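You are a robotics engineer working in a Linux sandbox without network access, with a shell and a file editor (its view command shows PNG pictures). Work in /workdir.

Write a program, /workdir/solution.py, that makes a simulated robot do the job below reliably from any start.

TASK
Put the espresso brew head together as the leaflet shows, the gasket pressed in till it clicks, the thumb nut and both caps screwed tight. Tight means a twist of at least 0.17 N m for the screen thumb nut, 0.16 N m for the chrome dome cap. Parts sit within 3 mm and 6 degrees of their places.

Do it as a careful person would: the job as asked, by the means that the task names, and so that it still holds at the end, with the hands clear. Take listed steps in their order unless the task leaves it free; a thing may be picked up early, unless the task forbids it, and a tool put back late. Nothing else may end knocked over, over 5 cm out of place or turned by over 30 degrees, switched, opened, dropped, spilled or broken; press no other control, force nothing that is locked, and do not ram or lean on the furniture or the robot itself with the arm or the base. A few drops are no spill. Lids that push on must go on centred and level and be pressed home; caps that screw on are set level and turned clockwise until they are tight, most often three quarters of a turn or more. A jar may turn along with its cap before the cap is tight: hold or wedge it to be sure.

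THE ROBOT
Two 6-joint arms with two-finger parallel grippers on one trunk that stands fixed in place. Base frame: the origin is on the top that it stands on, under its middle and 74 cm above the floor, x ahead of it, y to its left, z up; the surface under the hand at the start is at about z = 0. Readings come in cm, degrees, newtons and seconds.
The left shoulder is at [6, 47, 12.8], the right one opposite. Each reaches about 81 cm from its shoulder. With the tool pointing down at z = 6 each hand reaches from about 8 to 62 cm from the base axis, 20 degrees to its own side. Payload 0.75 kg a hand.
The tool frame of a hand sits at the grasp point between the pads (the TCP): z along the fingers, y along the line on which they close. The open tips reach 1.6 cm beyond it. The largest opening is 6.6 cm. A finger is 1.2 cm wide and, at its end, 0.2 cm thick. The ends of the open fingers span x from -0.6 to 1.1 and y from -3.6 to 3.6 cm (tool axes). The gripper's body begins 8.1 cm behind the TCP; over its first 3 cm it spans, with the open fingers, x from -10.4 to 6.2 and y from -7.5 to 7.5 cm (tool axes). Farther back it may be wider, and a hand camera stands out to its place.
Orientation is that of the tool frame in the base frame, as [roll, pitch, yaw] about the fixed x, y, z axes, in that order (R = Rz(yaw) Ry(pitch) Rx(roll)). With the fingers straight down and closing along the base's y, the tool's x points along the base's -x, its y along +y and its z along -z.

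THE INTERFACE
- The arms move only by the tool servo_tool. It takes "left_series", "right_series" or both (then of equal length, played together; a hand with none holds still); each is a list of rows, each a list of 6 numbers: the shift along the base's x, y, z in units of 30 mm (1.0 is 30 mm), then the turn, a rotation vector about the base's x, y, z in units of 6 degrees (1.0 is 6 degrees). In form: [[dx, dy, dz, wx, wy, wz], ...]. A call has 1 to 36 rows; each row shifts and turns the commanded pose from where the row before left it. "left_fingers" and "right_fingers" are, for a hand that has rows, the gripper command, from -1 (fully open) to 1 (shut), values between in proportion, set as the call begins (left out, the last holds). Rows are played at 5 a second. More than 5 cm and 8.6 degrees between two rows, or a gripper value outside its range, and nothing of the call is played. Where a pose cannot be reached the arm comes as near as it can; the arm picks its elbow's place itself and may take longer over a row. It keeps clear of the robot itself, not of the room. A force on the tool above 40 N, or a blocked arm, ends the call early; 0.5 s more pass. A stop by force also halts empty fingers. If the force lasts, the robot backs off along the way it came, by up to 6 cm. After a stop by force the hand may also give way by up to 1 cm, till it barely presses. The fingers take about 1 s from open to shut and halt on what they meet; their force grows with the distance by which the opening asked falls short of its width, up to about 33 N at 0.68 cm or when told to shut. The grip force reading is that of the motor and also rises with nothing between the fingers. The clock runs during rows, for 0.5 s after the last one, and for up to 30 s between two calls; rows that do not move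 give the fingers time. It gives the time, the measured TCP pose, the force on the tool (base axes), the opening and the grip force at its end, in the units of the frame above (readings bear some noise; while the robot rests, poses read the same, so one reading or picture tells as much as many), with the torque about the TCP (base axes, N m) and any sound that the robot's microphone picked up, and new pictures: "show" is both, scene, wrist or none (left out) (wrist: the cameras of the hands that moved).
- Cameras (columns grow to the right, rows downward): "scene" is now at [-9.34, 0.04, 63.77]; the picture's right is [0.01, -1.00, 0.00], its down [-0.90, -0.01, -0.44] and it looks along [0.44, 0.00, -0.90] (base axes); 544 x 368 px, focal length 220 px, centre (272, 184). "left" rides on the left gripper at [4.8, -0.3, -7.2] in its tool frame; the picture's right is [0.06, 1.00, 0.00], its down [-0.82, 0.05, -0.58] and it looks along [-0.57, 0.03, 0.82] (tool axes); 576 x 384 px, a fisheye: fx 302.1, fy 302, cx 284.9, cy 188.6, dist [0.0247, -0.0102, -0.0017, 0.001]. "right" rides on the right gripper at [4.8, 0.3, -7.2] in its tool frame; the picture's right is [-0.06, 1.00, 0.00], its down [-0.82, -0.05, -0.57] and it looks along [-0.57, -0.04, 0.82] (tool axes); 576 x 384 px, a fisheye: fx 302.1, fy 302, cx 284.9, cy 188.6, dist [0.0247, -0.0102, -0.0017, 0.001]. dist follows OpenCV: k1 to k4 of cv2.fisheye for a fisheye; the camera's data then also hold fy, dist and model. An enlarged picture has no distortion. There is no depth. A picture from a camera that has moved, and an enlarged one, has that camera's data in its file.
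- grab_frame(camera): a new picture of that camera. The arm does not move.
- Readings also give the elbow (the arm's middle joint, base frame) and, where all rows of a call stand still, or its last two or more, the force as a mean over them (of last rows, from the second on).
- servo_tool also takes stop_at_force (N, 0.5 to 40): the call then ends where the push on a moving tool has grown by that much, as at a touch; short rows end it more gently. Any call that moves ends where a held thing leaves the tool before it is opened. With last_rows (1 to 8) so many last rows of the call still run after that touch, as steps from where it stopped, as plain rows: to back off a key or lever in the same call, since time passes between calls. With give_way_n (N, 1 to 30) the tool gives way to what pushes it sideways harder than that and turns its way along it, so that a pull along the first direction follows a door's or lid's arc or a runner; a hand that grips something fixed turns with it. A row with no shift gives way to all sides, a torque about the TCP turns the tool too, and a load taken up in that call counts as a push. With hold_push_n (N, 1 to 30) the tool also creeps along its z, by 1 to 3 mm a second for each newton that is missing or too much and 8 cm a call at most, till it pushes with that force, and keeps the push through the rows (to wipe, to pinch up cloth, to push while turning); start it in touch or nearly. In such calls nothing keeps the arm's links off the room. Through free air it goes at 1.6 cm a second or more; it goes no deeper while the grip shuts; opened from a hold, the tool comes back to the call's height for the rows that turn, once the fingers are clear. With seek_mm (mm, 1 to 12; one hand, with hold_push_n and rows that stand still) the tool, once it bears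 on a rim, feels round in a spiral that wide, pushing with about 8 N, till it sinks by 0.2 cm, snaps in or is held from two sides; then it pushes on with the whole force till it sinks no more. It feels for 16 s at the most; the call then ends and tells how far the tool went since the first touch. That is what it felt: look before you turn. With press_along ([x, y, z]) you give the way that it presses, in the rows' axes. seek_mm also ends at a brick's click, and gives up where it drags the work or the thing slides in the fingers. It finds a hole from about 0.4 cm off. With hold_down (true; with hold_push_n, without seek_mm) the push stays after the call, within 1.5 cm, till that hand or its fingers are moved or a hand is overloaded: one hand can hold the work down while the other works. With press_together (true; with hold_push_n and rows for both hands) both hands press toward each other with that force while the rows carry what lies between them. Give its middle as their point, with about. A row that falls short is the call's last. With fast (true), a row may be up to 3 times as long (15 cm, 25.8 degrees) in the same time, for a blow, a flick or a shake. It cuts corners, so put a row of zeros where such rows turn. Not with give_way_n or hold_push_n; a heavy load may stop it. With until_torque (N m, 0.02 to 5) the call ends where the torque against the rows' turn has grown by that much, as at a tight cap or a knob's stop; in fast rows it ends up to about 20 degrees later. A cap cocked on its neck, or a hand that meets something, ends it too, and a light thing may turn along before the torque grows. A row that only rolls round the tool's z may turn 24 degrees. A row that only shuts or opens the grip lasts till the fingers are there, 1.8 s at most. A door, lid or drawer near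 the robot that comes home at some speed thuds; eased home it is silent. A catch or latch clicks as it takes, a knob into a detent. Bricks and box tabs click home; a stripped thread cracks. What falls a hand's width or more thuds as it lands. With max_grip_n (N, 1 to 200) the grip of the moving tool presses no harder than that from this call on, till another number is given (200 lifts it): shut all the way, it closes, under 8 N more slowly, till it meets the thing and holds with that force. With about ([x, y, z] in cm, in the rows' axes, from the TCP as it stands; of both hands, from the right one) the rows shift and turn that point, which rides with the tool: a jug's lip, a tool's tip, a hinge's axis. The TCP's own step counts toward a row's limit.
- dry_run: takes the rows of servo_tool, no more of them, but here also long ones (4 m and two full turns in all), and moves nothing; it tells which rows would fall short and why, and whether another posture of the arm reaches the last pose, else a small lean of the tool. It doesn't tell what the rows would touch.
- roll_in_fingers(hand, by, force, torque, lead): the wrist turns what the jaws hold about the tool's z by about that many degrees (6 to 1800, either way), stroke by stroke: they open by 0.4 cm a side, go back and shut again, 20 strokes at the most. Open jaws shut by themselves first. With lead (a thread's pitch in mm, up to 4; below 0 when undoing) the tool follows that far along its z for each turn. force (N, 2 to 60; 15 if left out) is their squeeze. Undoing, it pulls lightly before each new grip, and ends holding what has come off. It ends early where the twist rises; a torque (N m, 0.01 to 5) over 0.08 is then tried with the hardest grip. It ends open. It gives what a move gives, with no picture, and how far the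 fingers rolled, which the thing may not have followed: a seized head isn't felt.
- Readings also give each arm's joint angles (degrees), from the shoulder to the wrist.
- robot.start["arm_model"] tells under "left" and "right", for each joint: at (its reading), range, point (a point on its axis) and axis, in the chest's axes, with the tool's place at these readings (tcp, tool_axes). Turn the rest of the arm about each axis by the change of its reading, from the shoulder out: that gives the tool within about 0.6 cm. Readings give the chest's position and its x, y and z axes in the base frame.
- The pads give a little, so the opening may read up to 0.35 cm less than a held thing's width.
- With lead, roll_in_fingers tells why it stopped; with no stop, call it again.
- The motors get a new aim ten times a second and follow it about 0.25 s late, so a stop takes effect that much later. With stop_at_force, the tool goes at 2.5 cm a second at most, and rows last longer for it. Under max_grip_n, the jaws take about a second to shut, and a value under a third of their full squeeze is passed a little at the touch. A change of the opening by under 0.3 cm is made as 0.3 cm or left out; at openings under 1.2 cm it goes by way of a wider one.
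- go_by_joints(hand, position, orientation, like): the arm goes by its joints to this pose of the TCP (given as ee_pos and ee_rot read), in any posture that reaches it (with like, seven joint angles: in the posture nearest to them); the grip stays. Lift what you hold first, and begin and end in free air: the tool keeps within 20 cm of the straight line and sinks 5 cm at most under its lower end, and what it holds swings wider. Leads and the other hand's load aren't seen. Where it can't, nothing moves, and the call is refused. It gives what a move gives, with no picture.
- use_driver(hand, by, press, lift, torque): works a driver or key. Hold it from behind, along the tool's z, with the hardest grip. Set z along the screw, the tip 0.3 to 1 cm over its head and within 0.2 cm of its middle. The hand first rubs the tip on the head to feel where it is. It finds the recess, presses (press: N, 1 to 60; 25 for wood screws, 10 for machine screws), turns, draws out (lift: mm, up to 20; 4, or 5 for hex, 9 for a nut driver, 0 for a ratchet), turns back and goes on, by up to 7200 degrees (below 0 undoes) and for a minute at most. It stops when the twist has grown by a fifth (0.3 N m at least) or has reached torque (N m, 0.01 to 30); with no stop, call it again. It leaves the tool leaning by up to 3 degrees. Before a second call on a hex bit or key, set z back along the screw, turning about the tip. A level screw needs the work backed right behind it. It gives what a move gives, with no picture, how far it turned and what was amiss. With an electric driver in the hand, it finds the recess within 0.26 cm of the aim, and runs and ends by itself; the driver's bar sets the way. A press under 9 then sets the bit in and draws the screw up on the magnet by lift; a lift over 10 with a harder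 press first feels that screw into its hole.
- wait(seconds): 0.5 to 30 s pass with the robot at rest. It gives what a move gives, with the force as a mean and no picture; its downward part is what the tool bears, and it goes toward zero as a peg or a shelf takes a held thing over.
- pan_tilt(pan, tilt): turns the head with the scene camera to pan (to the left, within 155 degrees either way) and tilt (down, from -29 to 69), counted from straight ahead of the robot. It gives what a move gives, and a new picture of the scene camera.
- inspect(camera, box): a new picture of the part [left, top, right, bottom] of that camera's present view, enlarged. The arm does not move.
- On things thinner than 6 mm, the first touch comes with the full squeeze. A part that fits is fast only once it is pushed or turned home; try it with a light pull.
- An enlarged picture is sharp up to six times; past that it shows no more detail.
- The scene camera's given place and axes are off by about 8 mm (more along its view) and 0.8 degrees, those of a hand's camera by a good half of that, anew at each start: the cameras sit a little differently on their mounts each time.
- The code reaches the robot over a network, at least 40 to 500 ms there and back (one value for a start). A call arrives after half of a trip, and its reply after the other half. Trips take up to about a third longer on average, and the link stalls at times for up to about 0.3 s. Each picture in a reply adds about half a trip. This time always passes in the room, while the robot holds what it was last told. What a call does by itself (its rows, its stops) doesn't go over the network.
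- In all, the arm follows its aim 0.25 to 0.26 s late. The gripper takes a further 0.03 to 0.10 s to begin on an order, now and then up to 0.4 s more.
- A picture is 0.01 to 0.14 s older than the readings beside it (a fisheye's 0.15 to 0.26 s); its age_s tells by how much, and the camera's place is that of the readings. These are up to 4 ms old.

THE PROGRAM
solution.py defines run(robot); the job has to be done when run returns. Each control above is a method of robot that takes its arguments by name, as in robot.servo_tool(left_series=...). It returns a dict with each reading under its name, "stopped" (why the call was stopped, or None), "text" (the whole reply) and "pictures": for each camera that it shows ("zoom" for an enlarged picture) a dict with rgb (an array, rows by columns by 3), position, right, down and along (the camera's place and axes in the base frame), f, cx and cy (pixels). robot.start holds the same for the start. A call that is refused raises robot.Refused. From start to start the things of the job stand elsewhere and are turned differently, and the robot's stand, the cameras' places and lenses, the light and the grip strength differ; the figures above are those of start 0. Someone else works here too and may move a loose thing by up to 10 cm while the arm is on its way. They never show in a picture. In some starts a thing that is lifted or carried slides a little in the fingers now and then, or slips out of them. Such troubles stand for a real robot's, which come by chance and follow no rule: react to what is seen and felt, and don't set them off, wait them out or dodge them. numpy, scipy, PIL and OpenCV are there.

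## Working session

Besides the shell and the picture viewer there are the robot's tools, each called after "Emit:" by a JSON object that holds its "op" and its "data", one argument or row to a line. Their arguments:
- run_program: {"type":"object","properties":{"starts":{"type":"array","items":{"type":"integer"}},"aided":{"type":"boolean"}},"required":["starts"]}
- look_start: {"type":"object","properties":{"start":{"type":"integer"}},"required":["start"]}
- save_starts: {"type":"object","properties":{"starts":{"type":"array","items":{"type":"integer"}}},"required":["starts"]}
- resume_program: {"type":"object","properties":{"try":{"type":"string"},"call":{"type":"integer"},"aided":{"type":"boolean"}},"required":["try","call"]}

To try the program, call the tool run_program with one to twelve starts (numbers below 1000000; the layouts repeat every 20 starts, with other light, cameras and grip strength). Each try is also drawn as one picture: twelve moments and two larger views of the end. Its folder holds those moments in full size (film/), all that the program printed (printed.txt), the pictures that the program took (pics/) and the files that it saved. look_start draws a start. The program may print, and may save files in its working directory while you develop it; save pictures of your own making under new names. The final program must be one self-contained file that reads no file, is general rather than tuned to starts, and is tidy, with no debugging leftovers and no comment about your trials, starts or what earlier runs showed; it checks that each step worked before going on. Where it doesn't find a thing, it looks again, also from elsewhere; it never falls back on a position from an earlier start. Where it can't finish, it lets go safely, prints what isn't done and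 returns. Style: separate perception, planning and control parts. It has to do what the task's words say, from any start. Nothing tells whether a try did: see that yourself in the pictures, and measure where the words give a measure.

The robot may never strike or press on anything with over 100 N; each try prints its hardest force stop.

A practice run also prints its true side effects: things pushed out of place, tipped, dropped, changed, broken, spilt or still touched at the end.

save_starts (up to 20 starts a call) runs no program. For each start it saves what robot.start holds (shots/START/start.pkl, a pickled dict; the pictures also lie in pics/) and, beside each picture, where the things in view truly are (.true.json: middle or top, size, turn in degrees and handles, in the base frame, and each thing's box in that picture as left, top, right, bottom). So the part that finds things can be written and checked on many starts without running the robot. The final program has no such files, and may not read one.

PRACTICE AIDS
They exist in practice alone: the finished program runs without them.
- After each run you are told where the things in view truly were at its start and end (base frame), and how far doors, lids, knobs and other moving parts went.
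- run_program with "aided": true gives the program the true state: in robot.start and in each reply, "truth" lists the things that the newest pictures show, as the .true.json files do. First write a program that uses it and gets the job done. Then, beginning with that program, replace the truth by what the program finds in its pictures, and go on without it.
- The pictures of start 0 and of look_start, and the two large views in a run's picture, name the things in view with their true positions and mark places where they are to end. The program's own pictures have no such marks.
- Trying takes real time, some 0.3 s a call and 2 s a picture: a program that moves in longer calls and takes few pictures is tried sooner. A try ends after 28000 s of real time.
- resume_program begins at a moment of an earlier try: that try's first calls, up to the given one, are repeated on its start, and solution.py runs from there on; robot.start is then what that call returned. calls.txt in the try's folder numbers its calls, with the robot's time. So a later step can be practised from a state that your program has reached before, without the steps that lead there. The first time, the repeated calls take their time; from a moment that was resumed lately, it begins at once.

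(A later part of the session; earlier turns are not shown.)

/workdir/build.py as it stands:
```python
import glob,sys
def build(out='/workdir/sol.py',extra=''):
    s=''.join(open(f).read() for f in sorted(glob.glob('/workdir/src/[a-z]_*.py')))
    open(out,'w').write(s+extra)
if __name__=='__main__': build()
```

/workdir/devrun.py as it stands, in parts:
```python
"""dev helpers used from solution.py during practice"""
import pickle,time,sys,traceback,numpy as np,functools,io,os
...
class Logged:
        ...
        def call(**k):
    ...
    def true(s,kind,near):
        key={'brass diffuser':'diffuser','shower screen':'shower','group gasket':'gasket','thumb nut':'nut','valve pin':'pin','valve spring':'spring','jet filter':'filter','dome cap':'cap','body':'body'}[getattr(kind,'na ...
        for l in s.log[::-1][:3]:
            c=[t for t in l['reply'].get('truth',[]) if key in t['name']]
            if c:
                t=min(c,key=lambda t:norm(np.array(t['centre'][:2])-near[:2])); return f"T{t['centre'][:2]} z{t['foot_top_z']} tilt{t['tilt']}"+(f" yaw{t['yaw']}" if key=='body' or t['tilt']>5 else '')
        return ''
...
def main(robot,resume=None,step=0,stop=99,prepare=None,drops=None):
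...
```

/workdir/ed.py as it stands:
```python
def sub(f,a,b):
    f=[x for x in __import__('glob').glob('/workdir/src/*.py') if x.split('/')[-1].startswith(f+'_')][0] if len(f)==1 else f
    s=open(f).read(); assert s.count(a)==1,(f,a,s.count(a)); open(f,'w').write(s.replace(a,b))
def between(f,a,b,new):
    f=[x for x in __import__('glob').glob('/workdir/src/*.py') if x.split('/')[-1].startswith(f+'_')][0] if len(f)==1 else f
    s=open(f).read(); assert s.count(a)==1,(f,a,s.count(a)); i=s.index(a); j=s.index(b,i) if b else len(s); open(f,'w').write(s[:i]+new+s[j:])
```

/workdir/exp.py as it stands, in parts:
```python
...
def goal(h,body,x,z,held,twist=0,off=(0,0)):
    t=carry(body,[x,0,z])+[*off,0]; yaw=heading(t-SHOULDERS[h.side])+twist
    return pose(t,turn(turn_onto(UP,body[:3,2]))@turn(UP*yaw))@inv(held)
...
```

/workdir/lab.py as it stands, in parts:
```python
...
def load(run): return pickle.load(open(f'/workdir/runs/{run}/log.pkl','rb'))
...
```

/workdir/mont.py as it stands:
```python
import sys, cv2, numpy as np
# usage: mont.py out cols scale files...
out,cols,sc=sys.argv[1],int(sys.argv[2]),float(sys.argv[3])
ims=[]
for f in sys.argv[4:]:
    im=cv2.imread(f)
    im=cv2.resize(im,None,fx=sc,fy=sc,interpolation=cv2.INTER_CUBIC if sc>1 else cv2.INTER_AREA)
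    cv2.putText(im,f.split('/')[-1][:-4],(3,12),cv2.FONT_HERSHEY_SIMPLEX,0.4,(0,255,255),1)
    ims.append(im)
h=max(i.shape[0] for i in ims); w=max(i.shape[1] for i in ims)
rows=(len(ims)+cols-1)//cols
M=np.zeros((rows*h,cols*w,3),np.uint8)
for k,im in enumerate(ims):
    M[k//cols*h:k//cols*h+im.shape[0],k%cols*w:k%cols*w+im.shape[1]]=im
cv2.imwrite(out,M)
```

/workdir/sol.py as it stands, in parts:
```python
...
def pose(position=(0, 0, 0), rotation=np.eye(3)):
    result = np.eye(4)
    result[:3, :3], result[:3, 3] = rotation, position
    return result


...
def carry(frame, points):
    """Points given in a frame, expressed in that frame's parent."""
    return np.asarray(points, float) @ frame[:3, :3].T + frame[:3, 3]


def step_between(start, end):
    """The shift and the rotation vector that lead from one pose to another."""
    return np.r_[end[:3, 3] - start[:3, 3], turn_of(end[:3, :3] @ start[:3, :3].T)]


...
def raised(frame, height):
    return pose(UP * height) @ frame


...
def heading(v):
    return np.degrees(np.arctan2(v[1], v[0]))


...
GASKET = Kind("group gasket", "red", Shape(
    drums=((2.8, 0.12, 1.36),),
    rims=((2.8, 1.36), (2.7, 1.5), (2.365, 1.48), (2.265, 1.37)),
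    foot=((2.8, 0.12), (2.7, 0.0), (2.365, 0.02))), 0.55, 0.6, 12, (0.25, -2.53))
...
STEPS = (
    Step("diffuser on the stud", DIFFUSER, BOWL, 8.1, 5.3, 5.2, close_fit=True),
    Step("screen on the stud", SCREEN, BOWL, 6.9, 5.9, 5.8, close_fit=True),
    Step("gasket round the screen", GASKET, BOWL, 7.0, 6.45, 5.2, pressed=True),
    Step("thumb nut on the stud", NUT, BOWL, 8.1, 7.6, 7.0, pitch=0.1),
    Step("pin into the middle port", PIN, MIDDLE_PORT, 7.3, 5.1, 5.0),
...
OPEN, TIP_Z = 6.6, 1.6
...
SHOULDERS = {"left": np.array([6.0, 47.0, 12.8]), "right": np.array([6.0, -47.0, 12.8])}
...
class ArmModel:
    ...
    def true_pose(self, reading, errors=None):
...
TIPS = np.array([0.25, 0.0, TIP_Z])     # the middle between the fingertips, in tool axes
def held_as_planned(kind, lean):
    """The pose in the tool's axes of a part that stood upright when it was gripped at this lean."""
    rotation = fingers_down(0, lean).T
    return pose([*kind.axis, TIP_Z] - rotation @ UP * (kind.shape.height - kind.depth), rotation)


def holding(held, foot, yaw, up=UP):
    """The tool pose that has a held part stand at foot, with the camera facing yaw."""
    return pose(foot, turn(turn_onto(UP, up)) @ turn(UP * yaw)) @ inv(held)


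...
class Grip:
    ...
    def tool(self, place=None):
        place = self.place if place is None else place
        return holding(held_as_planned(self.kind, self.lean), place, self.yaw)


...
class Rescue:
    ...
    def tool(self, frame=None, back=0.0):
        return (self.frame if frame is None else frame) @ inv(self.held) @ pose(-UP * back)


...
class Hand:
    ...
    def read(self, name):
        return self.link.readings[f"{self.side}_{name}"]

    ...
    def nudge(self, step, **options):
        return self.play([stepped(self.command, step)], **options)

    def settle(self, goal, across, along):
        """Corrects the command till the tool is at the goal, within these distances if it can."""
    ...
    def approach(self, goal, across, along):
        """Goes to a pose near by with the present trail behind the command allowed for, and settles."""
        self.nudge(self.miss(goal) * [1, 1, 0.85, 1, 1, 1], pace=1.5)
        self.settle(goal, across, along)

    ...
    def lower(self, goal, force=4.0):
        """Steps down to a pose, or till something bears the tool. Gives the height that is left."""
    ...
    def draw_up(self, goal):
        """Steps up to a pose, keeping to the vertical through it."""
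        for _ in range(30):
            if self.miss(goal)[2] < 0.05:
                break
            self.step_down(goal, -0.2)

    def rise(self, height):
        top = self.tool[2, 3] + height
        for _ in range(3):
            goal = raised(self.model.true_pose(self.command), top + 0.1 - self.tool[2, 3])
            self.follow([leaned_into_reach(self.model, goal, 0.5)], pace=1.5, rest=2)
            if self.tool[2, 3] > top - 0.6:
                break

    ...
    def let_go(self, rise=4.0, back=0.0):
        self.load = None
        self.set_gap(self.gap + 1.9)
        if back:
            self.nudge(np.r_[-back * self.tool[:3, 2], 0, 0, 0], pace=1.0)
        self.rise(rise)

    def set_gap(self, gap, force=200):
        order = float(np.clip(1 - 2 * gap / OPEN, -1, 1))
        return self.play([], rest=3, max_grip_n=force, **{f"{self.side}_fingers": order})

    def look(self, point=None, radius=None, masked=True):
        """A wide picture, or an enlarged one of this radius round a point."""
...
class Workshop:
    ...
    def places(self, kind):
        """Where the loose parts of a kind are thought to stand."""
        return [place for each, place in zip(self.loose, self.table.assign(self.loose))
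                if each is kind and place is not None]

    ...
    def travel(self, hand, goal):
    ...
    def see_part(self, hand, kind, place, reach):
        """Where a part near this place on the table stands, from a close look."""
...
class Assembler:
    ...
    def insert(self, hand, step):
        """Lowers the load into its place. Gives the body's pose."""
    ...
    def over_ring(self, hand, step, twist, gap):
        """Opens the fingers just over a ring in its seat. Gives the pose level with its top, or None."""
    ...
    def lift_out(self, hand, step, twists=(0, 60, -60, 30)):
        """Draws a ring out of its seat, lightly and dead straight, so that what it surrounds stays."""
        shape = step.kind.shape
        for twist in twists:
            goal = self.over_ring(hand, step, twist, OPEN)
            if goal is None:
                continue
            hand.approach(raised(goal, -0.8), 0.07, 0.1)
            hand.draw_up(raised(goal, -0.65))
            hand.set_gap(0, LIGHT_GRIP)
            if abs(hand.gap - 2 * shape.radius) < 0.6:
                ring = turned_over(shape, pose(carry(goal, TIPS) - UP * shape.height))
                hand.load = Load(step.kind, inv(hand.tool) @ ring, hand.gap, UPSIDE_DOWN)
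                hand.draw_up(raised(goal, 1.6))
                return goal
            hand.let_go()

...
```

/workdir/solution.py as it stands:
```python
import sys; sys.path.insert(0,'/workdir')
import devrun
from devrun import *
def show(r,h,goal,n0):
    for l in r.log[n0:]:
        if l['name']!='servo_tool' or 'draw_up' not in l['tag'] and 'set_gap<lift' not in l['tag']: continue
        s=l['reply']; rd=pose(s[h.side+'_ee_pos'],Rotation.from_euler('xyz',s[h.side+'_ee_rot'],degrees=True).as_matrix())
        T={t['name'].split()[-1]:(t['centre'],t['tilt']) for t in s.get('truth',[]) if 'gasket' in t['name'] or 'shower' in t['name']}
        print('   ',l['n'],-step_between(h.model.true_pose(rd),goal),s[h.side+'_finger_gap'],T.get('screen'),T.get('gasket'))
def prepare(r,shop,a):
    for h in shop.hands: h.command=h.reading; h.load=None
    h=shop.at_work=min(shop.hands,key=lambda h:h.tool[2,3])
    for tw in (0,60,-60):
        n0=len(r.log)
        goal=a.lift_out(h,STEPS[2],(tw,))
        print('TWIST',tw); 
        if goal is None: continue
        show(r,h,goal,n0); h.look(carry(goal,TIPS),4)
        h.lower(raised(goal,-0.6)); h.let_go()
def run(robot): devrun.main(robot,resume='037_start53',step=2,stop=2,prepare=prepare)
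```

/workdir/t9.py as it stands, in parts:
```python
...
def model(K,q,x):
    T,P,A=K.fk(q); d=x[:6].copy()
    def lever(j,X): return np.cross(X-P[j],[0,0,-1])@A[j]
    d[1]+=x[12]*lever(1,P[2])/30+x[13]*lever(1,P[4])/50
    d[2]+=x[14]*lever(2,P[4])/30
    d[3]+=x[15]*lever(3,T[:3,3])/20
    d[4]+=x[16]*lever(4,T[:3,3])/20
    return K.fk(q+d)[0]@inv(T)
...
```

View /workdir/tmp/m.png

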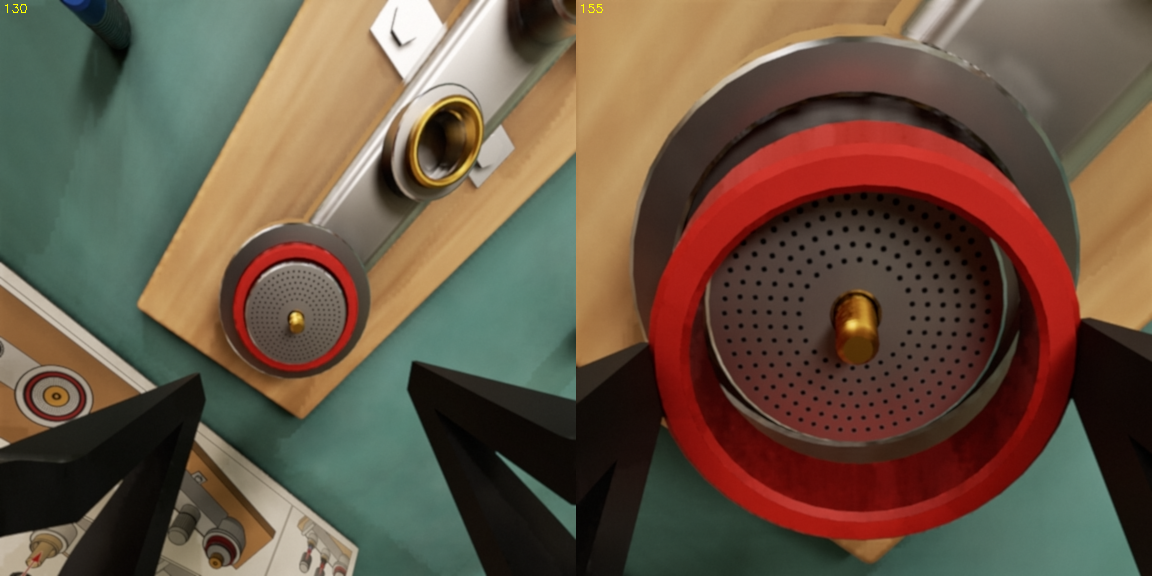

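```bash
cd /workdir && cat > /tmp/e.py <<'E'
from ed import *
sub('j','''            hand.approach(raised(goal, -0.8), 0.07, 0.1)
            hand.draw_up(raised(goal, -0.65))
''','''            hand.lower(raised(goal, -0.9), 3.0)
''')
E
PYTHONPATH=. python3 /tmp/e.py && python3 build.py && python3 - <<'E'
s=open('solution.py').read()
s=s.replace("        goal=a.lift_out(h,STEPS[2],(tw,))","        sol.LIGHT_GRIP={0:4,60:2,-60:8}[tw]\n        try: goal=a.lift_out(h,STEPS[2],(tw,))\n        except Lost: print('LOST'); h.let_go(); continue")
s=s.replace("        h.lower(raised(goal,-0.6)); h.let_go()","        try:\n            for k in range(3): r.wait(seconds=2); print('gap',r.state[h.side+'_finger_gap'],r.true(GASKET,goal[:3,3]))\n            h.lower(raised(goal,-0.8))\n        except Lost: print('LOST')\n        h.let_go()")
open('solution.py','w').write(s)
E
```

```text
(no output)
```

Emit:
{"op": "resume_program", "data": {
  "try": "048_start53",
  "call": 384,
  "aided": true
}}

```text
start 53: the program ran to its end; ended at 883 s after 114 calls; force stops 0; side effects: none; picture: runs/052_start53/film.png
truly, at the start (base frame, cm): brew head body middle [27.2, -17.6, 4.1], turned -174.0 degrees; brass diffuser middle [22.0, 5.7, 0.8], turned 26.0 degrees; shower screen middle [35.0, -5.1, 0.6], turned 19.0 degrees; brass valve pin middle [27.1, -44.0, 2.0], turned 141.0 degrees; valve spring middle [1.1, -27.6, 1.2], turned 56.0 degrees; blue jet filter middle [30.7, -29.9, 2.0], turned -179.0 degrees; group gasket middle [25.7, 21.0, 0.8], turned -123.0 degrees; screen thumb nut middle [6.2, 23.5, 0.7], turned 28.0 degrees; chrome dome cap middle [18.8, -0.6, 1.7], turned -20.0 degrees; chrome dome cap middle [25.0, -34.2, 1.7], turned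 -65.0 degrees; leaflet middle [54.3, -14.4, 13.3], turned -95.0 degrees
truly, at the end (base frame, cm): brew head body middle [27.2, -17.8, 4.1], turned -175.0 degrees; brass diffuser middle [32.6, -17.3, 6.0], turned 1.0 degrees; shower screen middle [32.6, -17.3, 6.4], turned 13.0 degrees; brass valve pin middle [27.1, -44.0, 2.0], turned 141.0 degrees; valve spring middle [1.1, -27.6, 1.2], turned 56.0 degrees; blue jet filter middle [30.7, -29.9, 2.0], turned -179.0 degrees; group gasket middle [33.1, -17.4, 7.3], turned -115.0 degrees; screen thumb nut middle [6.2, 23.5, 0.7], turned 28.0 degrees; chrome dome cap middle [18.8, -0.6, 1.7], turned -20.0 degrees; chrome dome cap middle [25.0, -34.2, 1.7], turned -65.0 degrees
                                                                                                                                                                                                                                                                                                                                                                                                                                                                                                                                                                                                                                                                                                                                                                                                                                                                                                                                                                                                                                                                                                                                                                                                                                                                                                                                                                                                                                                                                                                                                                                                                                                                                                                         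                                                                                                                                                                                                                                                                                                                                                                                                                                                                                                                                                                                                                                                                                                                                                                                                                                                   
calls 240 pics 5 cpu 3
```

```bash
cd /workdir && grep -v '^ *$' runs/052_start53/printed.txt | cut -c1-150
```

```text
  130 body [1.   0.67] [98, 838] [ 27.38 -17.68  -0.03] yaw -175.1 tilt 0.1 T[27.2, -17.8] z[0.0, 8.1] tilt0 yaw-175.0
  140 lowered left -0.05 miss [-0.04 -0.06] push 5.7
TWIST 0
    141 [ 0.19 -0.06 -0.95  0.03 -0.22 -0.74] 5.65 ([32.6, -17.3, 6.4], 0) ([32.7, -17.4, 6.0], 180)
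    142 [ 0.02 -0.   -0.96 -0.05 -0.14 -0.83] 5.55 ([32.6, -17.3, 6.4], 0) ([32.6, -17.4, 6.0], 180)
    143 [ 0.02 -0.01 -0.96 -0.05 -0.14 -0.83] 5.55 ([32.6, -17.3, 6.4], 0) ([32.6, -17.4, 6.0], 180)
    144 [ 0.01 -0.02 -0.94 -0.2  -0.14 -0.82] 5.55 ([32.6, -17.3, 6.4], 0) ([32.6, -17.4, 6.0], 180)
    145 [ 0.   -0.03 -0.88 -0.34 -0.   -0.81] 5.55 ([32.6, -17.3, 6.4], 0) ([32.6, -17.4, 6.0], 178)
    146 [-0.01 -0.03 -0.79 -0.41  0.07 -0.79] 5.55 ([32.6, -17.3, 6.4], 1) ([32.6, -17.4, 6.1], 177)
    147 [-0.01 -0.04 -0.67 -0.47  0.14 -0.78] 5.55 ([32.6, -17.3, 6.5], 2) ([32.6, -17.4, 6.3], 178)
    148 [-0.03 -0.03 -0.59 -0.55  0.21 -0.76] 5.55 ([32.6, -17.3, 6.6], 2) ([32.6, -17.4, 6.3], 178)
    149 [-0.06 -0.09 -0.4  -0.82  0.48 -0.42] 5.55 ([32.6, -17.3, 6.7], 0) ([32.5, -17.4, 6.5], 180)
    150 [-0.08 -0.09 -0.25 -0.96  0.62 -0.4 ] 5.55 ([32.6, -17.3, 6.9], 1) ([32.5, -17.4, 6.7], 179)
    151 [-0.05 -0.05 -0.01 -1.1   0.76 -0.26] 5.55 ([32.6, -17.3, 7.1], 1) ([32.5, -17.4, 6.9], 178)
    152 [-0.06 -0.04  0.08 -1.1   0.76 -0.25] 5.55 ([32.6, -17.3, 7.2], 0) ([32.5, -17.4, 7.0], 178)
    153 [-0.05 -0.03  0.25 -1.16  0.83 -0.23] 5.55 ([32.6, -17.3, 7.3], 1) ([32.5, -17.4, 7.2], 178)
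    154 [-0.04 -0.    0.43 -1.3   0.97 -0.2 ] 5.55 ([32.6, -17.3, 7.5], 1) ([32.5, -17.4, 7.4], 178)
    155 [ 0.03  0.05  0.64 -1.22  0.9  -0.09] 5.55 ([32.6, -17.3, 7.5], 6) ([32.6, -17.3, 7.6], 178)
    156 [ 0.04  0.07  0.74 -1.22  0.9  -0.08] 5.55 ([32.6, -17.3, 7.5], 7) ([32.6, -17.3, 7.7], 178)
    157 [-0.02  0.02  0.87 -1.29  0.98 -0.06] 5.55 ([32.6, -17.3, 6.4], 0) ([32.6, -17.3, 7.8], 178)
    158 [-0.04 -0.03  0.98 -1.43  1.11 -0.04] 5.55 ([32.6, -17.3, 6.4], 0) ([32.5, -17.4, 7.9], 178)
    159 [-0.05 -0.01  1.2  -1.43  1.12 -0.12] 5.55 ([32.6, -17.3, 6.4], 0) ([32.5, -17.4, 8.1], 178)
    160 [-0.    0.11  1.54 -1.2   1.06  0.1 ] 5.42 ([32.6, -17.3, 6.4], 0) ([32.6, -17.2, 8.1], 178)
    161 [-0.03  0.09  1.79 -1.12  0.99  0.11] 5.45 ([32.6, -17.3, 6.4], 0) ([32.6, -17.3, 8.1], 178)
gap 1.35 T[32.7, -17.3] z[5.2, 6.7] tilt180 yaw-127.0
gap 0.0 T[32.7, -17.3] z[5.2, 6.7] tilt180 yaw-127.0
gap 0.0 T[32.7, -17.3] z[5.2, 6.7] tilt180 yaw-127.0
   !! call 166 play<nudge<step_down<lower ['stopped in row 1 (right hand): the held thing left the tool; the commanded pose is now the measured one']
   setback in lower : the group gasket has gone astray
LOST
  173 body [0.93 0.68] [104, 737] [ 27.38 -17.68  -0.02] yaw -175.1 tilt 0.3 T[27.2, -17.8] z[0.0, 8.1] tilt0 yaw-175.0
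  181 lowered left 0.04 miss [-0.    0.04] push 1.8
   !! call 194 play<nudge<step_down<draw_up ['stopped in row 4 (right hand): the held thing left the tool; the commanded pose is now the measured one'
LOST
  201 body [1.   0.73] [96, 826] [ 27.39 -17.73  -0.04] yaw -175.0 tilt 0.1 T[27.2, -17.8] z[0.0, 8.1] tilt0 yaw-175.0
  209 lowered left 0.01 miss [0.02 0.08] push 1.7
TWIST -60
    210 [ 0.02  0.01 -0.95 -0.02 -0.08 -0.51] 5.55 ([32.6, -17.3, 6.4], 0) ([32.6, -17.2, 6.0], 180)
    211 [ 0.02  0.01 -0.95  0.08 -0.1  -0.51] 5.55 ([32.6, -17.3, 6.4], 0) ([32.6, -17.2, 6.0], 180)
    212 [-0.02 -0.   -0.95  0.    0.02 -0.51] 5.55 ([32.6, -17.3, 6.4], 0) ([32.6, -17.2, 6.0], 180)
    213 [-0.03 -0.05 -0.95 -0.07  0.13 -0.5 ] 5.55 ([32.6, -17.3, 6.4], 0) ([32.5, -17.3, 6.0], 180)
    214 [-0.03 -0.08 -0.94 -0.17  0.16 -0.5 ] 5.55 ([32.6, -17.3, 6.4], 0) ([32.6, -17.3, 6.0], 180)
    215 [-0.02 -0.1  -0.87 -0.26  0.19 -0.59] 5.55 ([32.6, -17.3, 6.4], 0) ([32.6, -17.3, 6.0], 179)
    216 [-0.06 -0.12 -0.72 -0.43  0.34 -0.57] 5.55 ([32.6, -17.3, 6.4], 1) ([32.6, -17.4, 6.2], 178)
    217 [-0.05 -0.09 -0.51 -0.59  0.48 -0.45] 5.55 ([32.6, -17.3, 6.4], 1) ([32.6, -17.4, 6.4], 178)
    218 [-0.04 -0.13 -0.39 -0.76  0.62 -0.43] 5.55 ([32.6, -17.3, 6.5], 2) ([32.5, -17.4, 6.5], 178)
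    219 [-0.06 -0.1  -0.2  -0.85  0.66 -0.41] 5.55 ([32.6, -17.3, 6.7], 2) ([32.5, -17.4, 6.7], 178)
    220 [-0.    0.05  0.03 -0.85  0.67 -0.38] 5.55 ([32.6, -17.3, 6.4], 0) ([32.6, -17.2, 6.9], 178)
    221 [-0.01  0.02  0.19 -0.91  0.79 -0.36] 5.55 ([32.6, -17.3, 6.4], 0) ([32.6, -17.2, 7.1], 178)
    222 [-0.03  0.04  0.25 -1.01  0.82 -0.36] 5.55 ([32.6, -17.3, 6.4], 0) ([32.6, -17.2, 7.2], 178)
    223 [-0.07  0.01  0.3  -1.08  0.94 -0.35] 5.55 ([32.6, -17.3, 6.4], 0) ([32.5, -17.3, 7.2], 178)
    224 [-0.05  0.02  0.53 -1.17  0.96 -0.22] 5.55 ([32.6, -17.3, 6.4], 0) ([32.5, -17.3, 7.4], 178)
    225 [-0.07 -0.01  0.64 -1.24  1.08 -0.21] 5.55 ([32.6, -17.3, 6.4], 0) ([32.5, -17.3, 7.6], 178)
    226 [ 0.    0.11  0.89 -1.16  0.97 -0.19] 5.55 ([32.6, -17.3, 6.4], 0) ([32.6, -17.2, 7.8], 178)
    227 [ 0.    0.09  1.01 -1.26  0.99 -0.18] 5.55 ([32.6, -17.3, 6.4], 0) ([32.6, -17.2, 7.9], 178)
    228 [ 0.05 -0.    1.44 -0.97  1.22  0.07] 5.5 ([32.6, -17.3, 6.4], 0) ([32.6, -17.3, 8.1], 178)
    229 [ 0.05  0.02  1.52 -1.07  1.25  0.08] 5.4 ([32.6, -17.3, 6.4], 0) ([32.6, -17.3, 8.1], 178)
    230 [ 0.06  0.01  1.61 -1.07  1.25  0.09] 5.5 ([32.6, -17.3, 6.4], 0) ([32.6, -17.3, 8.1], 178)
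gap 5.5 T[32.6, -17.2] z[7.2, 8.9] tilt178 yaw-125.0
gap 5.2 T[33.2, -17.4] z[5.5, 9.1] tilt161 yaw-114.0
gap 2.38 T[33.1, -17.4] z[5.5, 9.0] tilt162 yaw-115.0
   !! call 235 play<nudge<step_down<lower ['stopped in row 1 (right hand): the held thing left the tool; the commanded pose is now the measured one']
   setback in lower : the group gasket has gone astray
LOST
dev done
calls 240 pics 5 cpu 3
```

```bash
cd /workdir && python3 - <<'E'
import pickle
L=pickle.load(open('runs/052_start53/log.pkl','rb'))
for l in L:
    if l['n'] in(150,156,157,158,159,160,161,162,163,190,191,192,193,194,224,225,226,227,228,229,230,231,232,233):
        r=l['reply']; s=l['state']
        print(l['n'],l['name'][:4],s['time_s'],s['right_ee_pos'],s.get('right_mean force'),s['right_finger_gap'],s['right_gripper_force'],[(t['centre'],t['foot_top_z'],t['tilt'],t.get('size')) for t in r.get('truth',[]) if 'gasket' in t['name']])
print([t for t in L[-10]['reply']['truth'] if 'gasket' in t['name']])
E
ls runs/052_start53/own; python3 mont.py tmp/m.png 2 1 runs/052_start53/own/{162,231}.png
```

```text
150 serv 727.4 [33.08, -17.11, 8.01] [1.45, 1.35, -3.22] 5.55 3.9 [([32.5, -17.4, 6.7], [5.8, 7.5], 179, [5.6, 5.5, 1.5])]
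156 serv 737.3 [33.2, -16.97, 9.0] [0.09, -0.12, -2.53] 5.55 3.5 [([32.6, -17.3, 7.7], [6.8, 8.5], 178, [5.6, 5.5, 1.5])]
157 serv 739.1 [33.14, -17.02, 9.14] [0.88, 0.89, -2.33] 5.55 3.8 [([32.6, -17.3, 7.8], [6.9, 8.6], 178, [5.6, 5.5, 1.5])]
158 serv 740.8 [33.12, -17.07, 9.25] [0.35, 0.48, -2.42] 5.55 3.8 [([32.5, -17.4, 7.9], [7.1, 8.8], 178, [5.6, 5.5, 1.5])]
159 serv 742.4 [33.11, -17.06, 9.47] [0.55, 0.36, -2.58] 5.55 3.7 [([32.5, -17.4, 8.1], [7.3, 9.0], 178, [5.6, 5.5, 1.5])]
160 serv 744.0 [33.16, -16.94, 9.81] [0.44, 0.61, -1.81] 5.42 4.4 [([32.6, -17.2, 8.1], [7.3, 9.0], 178, [5.6, 5.5, 1.5])]
161 serv 745.6 [33.13, -16.96, 10.06] [0.84, 0.63, -1.69] 5.45 6.7 [([32.6, -17.3, 8.1], [7.3, 9.0], 178, [5.6, 5.5, 1.5])]
162 insp 745.6 [33.13, -16.96, 10.06] [0.84, 0.63, -1.69] 5.45 6.7 [([32.5, -17.3, 8.1], [7.2, 9.0], 178, [5.6, 5.5, 1.5])]
163 wait 748.9 [33.15, -16.96, 10.23] [0.42, 0.45, -1.43] 1.35 0.0 [([32.7, -17.3, 6.0], [5.2, 6.7], 180, [5.6, 5.5, 1.5])]
190 serv 795.4 [32.86, -16.92, 8.06] [-1.01, -1.22, -1.75] 5.5 2.7 [([32.6, -17.2, 6.7], [5.9, 7.6], 179, [5.6, 5.5, 1.5])]
191 serv 797.0 [32.86, -16.98, 8.12] [-0.77, -0.97, -1.77] 5.5 2.9 [([32.6, -17.3, 6.8], [6.0, 7.6], 179, [5.6, 5.5, 1.5])]
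192 serv 798.6 [32.85, -16.98, 8.23] [-0.71, -0.32, -2.2] 5.5 3.1 [([32.6, -17.3, 6.9], [6.1, 7.7], 179, [5.6, 5.5, 1.5])]
193 serv 800.3 [32.87, -16.99, 8.35] [-0.3, -0.72, -2.14] 5.5 2.7 [([32.6, -17.3, 7.0], [6.2, 7.9], 179, [5.6, 5.5, 1.5])]
194 serv 801.9 [32.93, -16.93, 8.61] [-0.58, -0.46, -1.92] 4.72 0.1 [([32.6, -17.3, 6.0], [5.2, 6.7], 180, [5.6, 5.5, 1.5])]
224 serv 853.3 [33.2, -17.3, 8.78] [0.19, -0.14, -2.69] 5.55 8.8 [([32.5, -17.3, 7.4], [6.6, 8.3], 178, [5.6, 5.5, 1.5])]
225 serv 855.0 [33.18, -17.34, 8.89] [0.72, 0.28, -2.32] 5.55 7.9 [([32.5, -17.3, 7.6], [6.7, 8.4], 178, [5.6, 5.5, 1.5])]
226 serv 856.6 [33.25, -17.22, 9.14] [-0.01, 0.18, -2.54] 5.55 8.5 [([32.6, -17.2, 7.8], [6.9, 8.7], 178, [5.6, 5.5, 1.5])]
227 serv 858.2 [33.25, -17.24, 9.26] [0.13, 0.43, -2.6] 5.55 8.3 [([32.6, -17.2, 7.9], [7.1, 8.8], 178, [5.6, 5.5, 1.5])]
228 serv 860.5 [33.3, -17.34, 9.69] [0.15, 0.03, -2.46] 5.5 9.9 [([32.6, -17.3, 8.1], [7.3, 8.9], 178, [5.6, 5.5, 1.5])]
229 serv 862.0 [33.3, -17.32, 9.77] [0.15, 0.32, -2.66] 5.4 7.1 [([32.6, -17.3, 8.1], [7.3, 8.9], 178, [5.6, 5.5, 1.5])]
230 serv 863.7 [33.31, -17.33, 9.86] [0.47, 0.27, -2.71] 5.5 9.7 [([32.6, -17.3, 8.1], [7.3, 8.9], 178, [5.6, 5.5, 1.5])]
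231 insp 863.7 [33.31, -17.33, 9.86] [0.47, 0.27, -2.71] 5.5 9.7 [([32.6, -17.3, 8.1], [7.3, 8.9], 178, [5.6, 5.5, 1.5])]
232 wait 867.0 [33.3, -17.31, 9.99] [0.54, 0.81, -2.34] 5.5 10.3 [([32.6, -17.2, 8.1], [7.2, 8.9], 178, [5.6, 5.5, 1.5])]
233 wait 869.9 [33.29, -17.28, 10.04] [0.78, 0.65, -2.03] 5.2 0.1 [([33.2, -17.4, 7.3], [5.5, 9.1], 161, [5.6, 5.5, 1.5])]
[{'name': 'group gasket', 'centre': [32.6, -17.3, 8.1], 'size': [5.6, 5.5, 1.5], 'yaw': -125.0, 'tilt': 178, 'foot_top_z': [7.3, 8.9]}]
130.png
162.png
173.png
201.png
231.png
```

```bash
cd /workdir && cat > solution.py <<'E'
import sys; sys.path.insert(0,'/workdir')
import devrun
from devrun import *
def show(r,h,goal,n0):
    for l in r.log[n0:]:
        if l['name'] not in('servo_tool','wait') or l['name']!='wait' and 'draw_up' not in l['tag'] and 'set_gap' not in l['tag']: continue
        s=l['reply']; rd=pose(s[h.side+'_ee_pos'],Rotation.from_euler('xyz',s[h.side+'_ee_rot'],degrees=True).as_matrix())
        T={t['name'].split()[-1]:(t['centre'],t['tilt']) for t in s.get('truth',[]) if 'gasket' in t['name'] or 'shower' in t['name']}
        print('   ',l['n'],-step_between(h.model.true_pose(rd),goal)[:3],s[h.side+'_finger_gap'],s[h.side+'_gripper_force'],T.get('screen'),T.get('gasket'))
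def prepare(r,shop,a):
    for h in shop.hands: h.command=h.reading; h.load=None
    h=shop.at_work=min(shop.hands,key=lambda h:h.tool[2,3])
    for tw,gap,force in ((0,5.1,200),(60,0,25),(-60,0,200)):
        goal=a.over_ring(h,STEPS[2],tw,OPEN)
        h.lower(raised(goal,-0.9),3.0)
        n0=len(r.log)
        h.set_gap(gap,force); h.draw_up(raised(goal,1.9))
        h.look(carry(goal,TIPS),4)
        for k in range(3): r.wait(seconds=2)
        print('TRIAL',tw,gap,force); show(r,h,goal,n0)
        h.lower(raised(goal,-0.5)); h.set_gap(OPEN); h.rise(4)
def run(robot): devrun.main(robot,resume='037_start53',step=2,stop=2,prepare=prepare)
E
```

```text
(no output)
```

Emit:
{"op": "resume_program", "data": {
  "try": "048_start53",
  "call": 384,
  "aided": true
}}

```text
start 53: the program ran to its end; ended at 971 s after 165 calls; force stops 0; side effects: none; picture: runs/053_start53/film.png
truly, at the start (base frame, cm): brew head body middle [27.2, -17.6, 4.1], turned -174.0 degrees; brass diffuser middle [22.0, 5.7, 0.8], turned 26.0 degrees; shower screen middle [35.0, -5.1, 0.6], turned 19.0 degrees; brass valve pin middle [27.1, -44.0, 2.0], turned 141.0 degrees; valve spring middle [1.1, -27.6, 1.2], turned 56.0 degrees; blue jet filter middle [30.7, -29.9, 2.0], turned -179.0 degrees; group gasket middle [25.7, 21.0, 0.8], turned -123.0 degrees; screen thumb nut middle [6.2, 23.5, 0.7], turned 28.0 degrees; chrome dome cap middle [18.8, -0.6, 1.7], turned -20.0 degrees; chrome dome cap middle [25.0, -34.2, 1.7], turned -65.0 degrees; leaflet middle [54.3, -14.4, 13.3], turned -95.0 degrees
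truly, at the end (base frame, cm): brew head body middle [27.6, -18.4, 4.1], turned -178.0 degrees; brass diffuser middle [33.1, -18.3, 6.0], turned 0.0 degrees; shower screen middle [33.1, -17.7, 7.4], turned -11.0 degrees; brass valve pin middle [27.1, -44.0, 2.0], turned 141.0 degrees; valve spring middle [1.1, -27.6, 1.2], turned 56.0 degrees; blue jet filter middle [30.7, -29.9, 2.0], turned -179.0 degrees; group gasket middle [33.2, -17.9, 7.0], turned -118.0 degrees; screen thumb nut middle [6.2, 23.5, 0.7], turned 28.0 degrees; chrome dome cap middle [18.8, -0.6, 1.7], turned -20.0 degrees; chrome dome cap middle [25.0, -34.2, 1.7], turned -65.0 degrees
                                                                                                                                                                                                                                                                                                                                                                                                                                                                                                                                                                                                                                                                                                                                                                                                                                                                                                                                                                                                                                                                                                                                                                                                                                                                                                                                                                                                                                                                                                                                                                                                                                                                                                                                                                                                 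                                                                                                                                                                                                                                                                                                                                                                                                                                                                                                                                                                                                                                                                                                                                                                           
calls 291 pics 6 cpu 3
```

```bash
cd /workdir && grep -v '^ *$' runs/053_start53/printed.txt | cut -c1-130 | awk 'NR%2==0 || !/^    [0-9]/'
```

```text
  130 body [1.   0.67] [98, 837] [ 27.38 -17.67   0.01] yaw -175.1 tilt 0.1 T[27.2, -17.8] z[0.0, 8.1] tilt0 yaw-175.0
  140 lowered left -0.11 miss [-0.05 -0.06] push 6.3
   !! call 163 play<nudge<step_down<draw_up ['stopped in row 3 (right hand): the held thing left the tool; the commanded pose is n
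TRIAL 0 5.1 200
    142 [ 0.    0.1  -1.01] 5.47 25.1 ([32.6, -17.3, 6.4], 0) ([32.5, -17.2, 6.0], 180)
    144 [ 0. -0. -1.] 5.47 25.6 ([32.6, -17.3, 6.4], 0) ([32.6, -17.4, 6.0], 180)
    146 [-0.   -0.05 -0.76] 5.47 25.5 ([32.6, -17.3, 6.5], 2) ([32.6, -17.4, 6.2], 178)
    148 [-0.01 -0.03 -0.58] 5.47 24.7 ([32.6, -17.3, 6.6], 2) ([32.6, -17.4, 6.4], 178)
    150 [-0.02 -0.04 -0.27] 5.47 25.3 ([32.6, -17.3, 6.9], 2) ([32.6, -17.4, 6.7], 178)
    152 [-0.01 -0.05 -0.03] 5.47 24.9 ([32.6, -17.3, 7.2], 2) ([32.6, -17.4, 7.0], 178)
    154 [-0.   -0.05  0.32] 5.47 24.8 ([32.6, -17.3, 7.5], 2) ([32.6, -17.4, 7.3], 178)
    156 [-0.01 -0.05  0.74] 5.47 24.2 ([32.5, -17.4, 7.6], 15) ([32.5, -17.4, 7.7], 179)
    158 [-0.   -0.03  1.04] 5.47 25.0 ([32.5, -17.4, 7.6], 17) ([32.5, -17.4, 8.0], 179)
    160 [0.03 0.07 1.42] 5.47 24.9 ([32.6, -17.3, 7.6], 15) ([32.6, -17.3, 8.4], 179)
    162 [-0.02 -0.    1.82] 5.2 6.7 ([32.5, -17.3, 7.6], 17) ([32.5, -17.4, 8.8], 179)
    165 [-0.05  0.04  2.28] 5.12 0.0 ([32.3, -18.2, 7.0], 37) ([32.7, -17.0, 7.9], 154)
    167 [-0.06  0.03  2.28] 5.12 0.0 ([32.3, -18.2, 7.0], 37) ([32.7, -17.0, 7.9], 154)
  178 lowered left -0.26 miss [-0.27  0.24] push 3.7
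  185 body [0.94 0.53] [105, 744] [ 27.35 -17.69   0.  ] yaw -175.1 tilt 0.6 T[27.2, -17.8] z[0.0, 8.1] tilt0 yaw-175.0
  195 lowered left -0.13 miss [0.02 0.02] push 8.0
TRIAL 60 0 25
    197 [-0.19  0.02 -1.07] 5.2 22.4 ([32.4, -18.0, 7.1], 39) ([32.2, -16.6, 7.8], 137)
    199 [-0.17 -0.06 -0.9 ] 5.2 22.7 ([32.3, -18.2, 7.0], 38) ([32.2, -16.7, 8.0], 137)
    201 [ 0.01  0.02 -0.54] 5.2 22.6 ([32.5, -18.2, 7.1], 37) ([32.4, -16.6, 8.4], 137)
    203 [-0.   -0.01 -0.41] 5.2 23.1 ([32.5, -18.2, 7.1], 37) ([32.4, -16.6, 8.5], 137)
    205 [ 0.13 -0.12 -0.12] 5.3 32.1 ([33.0, -18.3, 7.0], 37) ([32.5, -16.7, 8.5], 140)
    207 [ 0.11 -0.07  0.12] 4.3 22.0 ([33.0, -18.2, 7.0], 37) ([32.4, -16.4, 8.5], 137)
    209 [-0.08  0.03  0.36] 4.3 22.2 ([32.8, -18.1, 7.2], 37) ([32.2, -16.3, 8.9], 134)
    211 [-0.08 -0.    0.53] 4.3 22.0 ([32.8, -18.2, 7.4], 37) ([32.2, -16.3, 9.1], 134)
    213 [0.05 0.04 0.95] 4.3 22.0 ([32.9, -18.1, 7.8], 37) ([32.3, -16.2, 9.5], 134)
    215 [0.05 0.04 1.44] 4.3 21.9 ([32.9, -18.1, 8.3], 37) ([32.3, -16.2, 10.0], 134)
    217 [0.06 0.02 1.9 ] 4.3 21.2 ([32.9, -18.1, 8.8], 37) ([32.3, -16.3, 10.5], 134)
    220 [0.12 0.08 2.11] 4.3 22.1 ([33.0, -18.1, 9.0], 37) ([32.4, -16.2, 10.6], 134)
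  232 lowered left 0.70 miss [-0.13  0.  ] push 5.1
  239 body [0.88 0.58] [96, 817] [ 27.41 -17.74  -0.01] yaw -175.2 tilt 0.1 T[27.2, -17.8] z[0.0, 8.1] tilt0 yaw-175.0
  248 lowered left 0.04 miss [-0.05  0.05] push 1.7
TRIAL -60 0 200
    249 [-0.12  0.22 -0.76] 5.78 33.1 ([32.7, -18.0, 7.2], 38) ([32.3, -16.6, 7.8], 134)
    251 [-0.15  0.22 -0.71] 5.75 33.3 ([32.7, -18.0, 7.2], 37) ([32.3, -16.6, 7.8], 135)
    253 [-0.23  0.25 -0.6 ] 5.7 33.0 ([32.7, -18.0, 7.2], 36) ([32.3, -16.7, 7.9], 136)
    255 [-0.35  0.25 -0.44] 5.65 33.3 ([32.7, -17.9, 7.3], 34) ([32.3, -16.8, 7.9], 139)
    257 [-0.4   0.28 -0.15] 5.55 32.6 ([32.7, -17.8, 7.4], 29) ([32.4, -16.9, 8.1], 141)
    259 [-0.41  0.32  0.15] 5.42 33.2 ([32.8, -17.7, 7.6], 25) ([32.4, -17.0, 8.2], 145)
    261 [-0.41  0.31  0.42] 5.33 32.6 ([32.8, -17.6, 7.6], 20) ([32.5, -17.1, 8.4], 149)
    263 [-0.15  0.07  0.59] 5.3 32.2 ([32.9, -17.7, 7.6], 20) ([32.7, -17.3, 8.6], 153)
    265 [ 0.42 -0.59  0.91] 5.3 32.9 ([33.4, -18.4, 7.7], 20) ([33.3, -18.0, 8.9], 153)
    267 [ 1.82 -1.5   1.53] 5.33 33.4 ([34.8, -19.4, 8.2], 20) ([34.7, -18.9, 9.5], 152)
    269 [ 0.38 -0.33  1.79] 5.33 32.4 ([33.3, -18.2, 8.5], 19) ([33.3, -17.8, 9.8], 152)
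    272 [ 0.2  -0.07  2.11] 5.33 33.1 ([33.1, -18.0, 8.8], 19) ([33.1, -17.5, 10.1], 152)
    274 [ 0.23 -0.04  2.24] 5.33 33.1 ([33.1, -17.9, 8.9], 19) ([33.1, -17.5, 10.2], 152)
  286 lowered left 0.57 miss [-0.14  0.01] push 4.5
dev done
calls 291 pics 6 cpu 3
```

```bash
cd /workdir && grep "== CK" runs/037_start53/printed.txt | head -4; cat > solution.py <<'E'
import sys; sys.path.insert(0,'/workdir')
import devrun
from devrun import *
def prepare(r,shop,a):
    h=shop.hands[0]; place=shop.places(GASKET)[0]
    kind=replace(GASKET,axis=(0.25,0.0),depth=0.9)
    yaw=heading(place-SHOULDERS['left'])
    def tool(p): return holding(held_as_planned(kind,0),p,yaw)
    shop.travel(h,raised(tool(place),5))
    for gap,force in ((0,4),(0,8),(0,15),(0,25),(5.1,200),(4.7,200),(4.2,200)):
        h.set_gap(OPEN); h.approach(raised(tool(place),3),0.2,0.3)
        place=shop.see_part(h,GASKET,place,1.5)
        h.approach(raised(tool(place),1.5),0.1,0.2)
        h.settle(tool(place),0.1,0.1)
        h.set_gap(gap,force); out=[]
        def note():
            t=[t for t in r.state.get('truth',[]) if 'gasket' in t['name']]
            out.append('%.2f/%.0fN z%.2f:%s t%s'%(h.gap,h.read('gripper_force'),h.tool[2,3]-tool(place)[2,3],*((t[0]['foot_top_z'][0],t[0]['tilt']) if t else ('-','-'))))
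        h.look(place,4); note()
        for k in range(3): h.nudge(np.r_[0,0,1.1,0,0,0],rest=3); note()
        for k in range(2): h.link.call('wait',seconds=4); note()
        h.look(carry(h.tool,TIPS),4)
        print('TRIAL',gap,force,' | '.join(out))
        h.approach(raised(tool(place),0.3),0.2,0.2); h.set_gap(OPEN)
def run(robot): devrun.main(robot,resume='037_start53',step=2,stop=2,prepare=prepare)
E
```

```text
== CK 0 call 56 t 97.7 cpu 10
== CK 1 call 96 t 164.2 cpu 13
== CK 2 call 126 t 206.2 cpu 17
== CK 3 call 203 t 333.7 cpu 28
```

Emit:
{"op": "resume_program", "data": {
  "try": "037_start53",
  "call": 126,
  "aided": true
}}

```text
start 53: the program ran to its end; ended at 404 s after 112 calls; force stops 0; side effects: brew gasket is still touched; picture: runs/054_start53/film.png
truly, at the start (base frame, cm): brew head body middle [27.2, -17.6, 4.1], turned -174.0 degrees; brass diffuser middle [22.0, 5.7, 0.8], turned 26.0 degrees; shower screen middle [35.0, -5.1, 0.6], turned 19.0 degrees; brass valve pin middle [27.1, -44.0, 2.0], turned 141.0 degrees; valve spring middle [1.1, -27.6, 1.2], turned 56.0 degrees; blue jet filter middle [30.7, -29.9, 2.0], turned -179.0 degrees; group gasket middle [25.7, 21.0, 0.8], turned -123.0 degrees; screen thumb nut middle [6.2, 23.5, 0.7], turned 28.0 degrees; chrome dome cap middle [18.8, -0.6, 1.7], turned -20.0 degrees; chrome dome cap middle [25.0, -34.2, 1.7], turned -65.0 degrees; leaflet middle [54.3, -14.4, 13.3], turned -95.0 degrees
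truly, at the end (base frame, cm): brew head body middle [27.2, -17.8, 4.1], turned -175.0 degrees; brass diffuser middle [32.7, -17.3, 6.0], turned 0.0 degrees; shower screen middle [32.7, -17.3, 6.4], turned 12.0 degrees; brass valve pin middle [27.1, -44.0, 2.0], turned 141.0 degrees; valve spring middle [1.1, -27.6, 1.2], turned 56.0 degrees; blue jet filter middle [30.7, -29.9, 2.0], turned -179.0 degrees; group gasket middle [27.9, 22.5, 2.8], turned -61.0 degrees; screen thumb nut middle [6.2, 23.5, 0.7], turned 28.0 degrees; chrome dome cap middle [18.8, -0.6, 1.7], turned -20.0 degrees; chrome dome cap middle [25.0, -34.2, 1.7], turned -65.0 degrees; leaflet middle [54.3, -14.4, 13.3], turned -95.0 degrees
                                                                                                                                                                                                                                                                                                                                                                                                                                                                                                                                                                                                                                                                                                                                                                                                                                                                                                                                                                                                                                                                                                                                                                                                                                                                                                                                                                                                                                                                                                                                                                                                                                                                                                                                          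                                                                                                                                                                                                                                                                                                                                                                                                                                                                                                                                                                                                                                                                                                                                                                                                                                 
calls 238 pics 16 cpu 3
```

```bash
cd /workdir && grep -v '^ *$' runs/054_start53/printed.txt | cut -c1-230
```

```text
  134 part 0.82 [25.55 21.31 -0.2 ] T[25.7, 21.0] z[0.0, 1.5] tilt0
TRIAL 0 4 3.42/6N z-0.10:0.0 t0 | 3.42/5N z0.12:0.2 t1 | 3.42/5N z1.19:1.3 t1 | 3.42/6N z2.26:2.4 t1 | 3.42/5N z2.39:2.5 t1 | 3.42/6N z2.49:2.6 t1
  153 part 0.87 [25.57 21.23 -0.2 ] T[25.7, 20.9] z[0.0, 1.5] tilt0
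TRIAL 0 8 3.33/6N z-0.29:0.0 t0 | 3.33/6N z0.09:0.4 t1 | 3.33/6N z1.04:1.3 t1 | 3.33/6N z2.09:2.4 t1 | 3.33/6N z2.20:2.5 t1 | 3.33/6N z2.30:2.6 t1
  173 part 0.85 [25.67 21.03 -0.21] T[25.8, 20.7] z[0.0, 1.5] tilt0
TRIAL 0 15 2.85/14N z-0.12:0.0 t0 | 2.85/14N z0.06:0.1 t1 | 2.85/14N z1.17:1.3 t1 | 2.85/14N z2.18:2.3 t1 | 2.85/14N z2.31:2.4 t1 | 2.85/14N z2.42:2.5 t1
  193 part 0.85 [25.74 20.98 -0.21] T[25.9, 20.7] z[0.0, 1.5] tilt0
TRIAL 0 25 2.70/20N z-0.18:0.0 t0 | 2.70/20N z0.16:0.3 t1 | 2.70/20N z1.15:1.3 t1 | 2.70/21N z2.21:2.4 t1 | 2.70/20N z2.33:2.5 t1 | 2.70/20N z2.54:2.7 t1
  212 part 0.85 [25.85 20.84 -0.19] T[26.0, 20.5] z[0.0, 1.5] tilt0
TRIAL 5.1 200 5.10/0N z-0.07:0.0 t0 | 5.12/1N z0.09:0.0 t0 | 5.10/0N z1.14:0.0 t0 | 5.10/0N z2.19:0.0 t0 | 5.10/0N z2.32:0.0 t0 | 5.10/0N z2.40:0.0 t0
   setback in see_part : the group gasket is not where it was seen
CRASH Traceback (most recent call last):
  File "/workdir/devrun.py", line 148, in main
    if prepare: prepare(r,shop,a)
                ~~~~~~~^^^^^^^^^^
  File "solution.py", line 12, in prepare
    place=shop.see_part(h,GASKET,place,1.5)
  File "/workdir/devrun.py", line 69, in g
    try: out=f(*a,**k)
             ~^^^^^^^^
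  File "/workdir/sol.py", line 2077, in see_part
    raise self.miss(kind, place)
sol.Setback: the group gasket is not where it was seen
calls 238 pics 16 cpu 3
```

```bash
cd /workdir && cat > solution.py <<'E'
import sys; sys.path.insert(0,'/workdir')
import devrun
from devrun import *
def show(r,h,goal,n0):
    for l in r.log[n0:]:
        if l['name'] not in('servo_tool','wait'): continue
        s=l['reply']; rd=pose(s[h.side+'_ee_pos'],Rotation.from_euler('xyz',s[h.side+'_ee_rot'],degrees=True).as_matrix())
        T={t['name'].split()[-1]:(t['centre'],t['tilt']) for t in s.get('truth',[]) if 'gasket' in t['name'] or 'shower' in t['name']}
        print('   ',l['n'],l['tag'].split('<')[1:3],-step_between(h.model.true_pose(rd),goal)[:3],s[h.side+'_finger_gap'],s[h.side+'_gripper_force'],T.get('screen'),T.get('gasket'))
def prepare(r,shop,a):
    for h in shop.hands: h.command=h.reading; h.load=None
    h=shop.at_work=min(shop.hands,key=lambda h:h.tool[2,3])
    goal=a.over_ring(h,STEPS[2],0,OPEN)
    h.lower(raised(goal,-0.9),3.0)
    n0=len(r.log)
    h.set_gap(0,5); h.draw_up(raised(goal,1.0)); h.look(carry(goal,TIPS),4)
    h.set_gap(0,15); h.look(carry(goal,TIPS),4)
    h.draw_up(raised(goal,1.5)); h.rise(3); h.look(carry(h.tool,TIPS),4)
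    for k in range(2): r.wait(seconds=2)
    show(r,h,goal,n0)
def run(robot): devrun.main(robot,resume='037_start53',step=2,stop=2,prepare=prepare)
E
```

```text
(no output)
```

Emit:
{"op": "resume_program", "data": {
  "try": "048_start53",
  "call": 384,
  "aided": true
}}

```text
start 53: the program ran to its end; ended at 756 s after 43 calls; force stops 0; side effects: none; picture: runs/055_start53/film.png
truly, at the start (base frame, cm): brew head body middle [27.2, -17.6, 4.1], turned -174.0 degrees; brass diffuser middle [22.0, 5.7, 0.8], turned 26.0 degrees; shower screen middle [35.0, -5.1, 0.6], turned 19.0 degrees; brass valve pin middle [27.1, -44.0, 2.0], turned 141.0 degrees; valve spring middle [1.1, -27.6, 1.2], turned 56.0 degrees; blue jet filter middle [30.7, -29.9, 2.0], turned -179.0 degrees; group gasket middle [25.7, 21.0, 0.8], turned -123.0 degrees; screen thumb nut middle [6.2, 23.5, 0.7], turned 28.0 degrees; chrome dome cap middle [18.8, -0.6, 1.7], turned -20.0 degrees; chrome dome cap middle [25.0, -34.2, 1.7], turned -65.0 degrees; leaflet middle [54.3, -14.4, 13.3], turned -95.0 degrees
truly, at the end (base frame, cm): brew head body middle [27.2, -17.8, 4.1], turned -175.0 degrees; brass diffuser middle [32.7, -17.3, 6.0], turned 1.0 degrees; shower screen middle [32.5, -17.2, 7.6], turned 15.0 degrees; brass valve pin middle [27.1, -44.0, 2.0], turned 141.0 degrees; valve spring middle [1.1, -27.6, 1.2], turned 56.0 degrees; blue jet filter middle [30.7, -29.9, 2.0], turned -179.0 degrees; group gasket middle [32.8, -17.4, 8.4], turned -120.0 degrees; screen thumb nut middle [6.2, 23.5, 0.7], turned 28.0 degrees; chrome dome cap middle [18.8, -0.6, 1.7], turned -20.0 degrees; chrome dome cap middle [25.0, -34.2, 1.7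], turned -65.0 degrees
                                                                                                                                                                                                                                                                                                                                                                                                                                                                                                                                                                                                                                                                                                                                                                                                                                                                                                                                                                                                                                                                                                                                                                                                                                                                                                                                                                                                                                                                                                                                                                                                                                                                                                                                                                                                                                                                                                                                                                                                                                                                                                                                                                                                                                                                                                                                                                                                                                                                        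                                                                                                    
calls 169 pics 4 cpu 1
```

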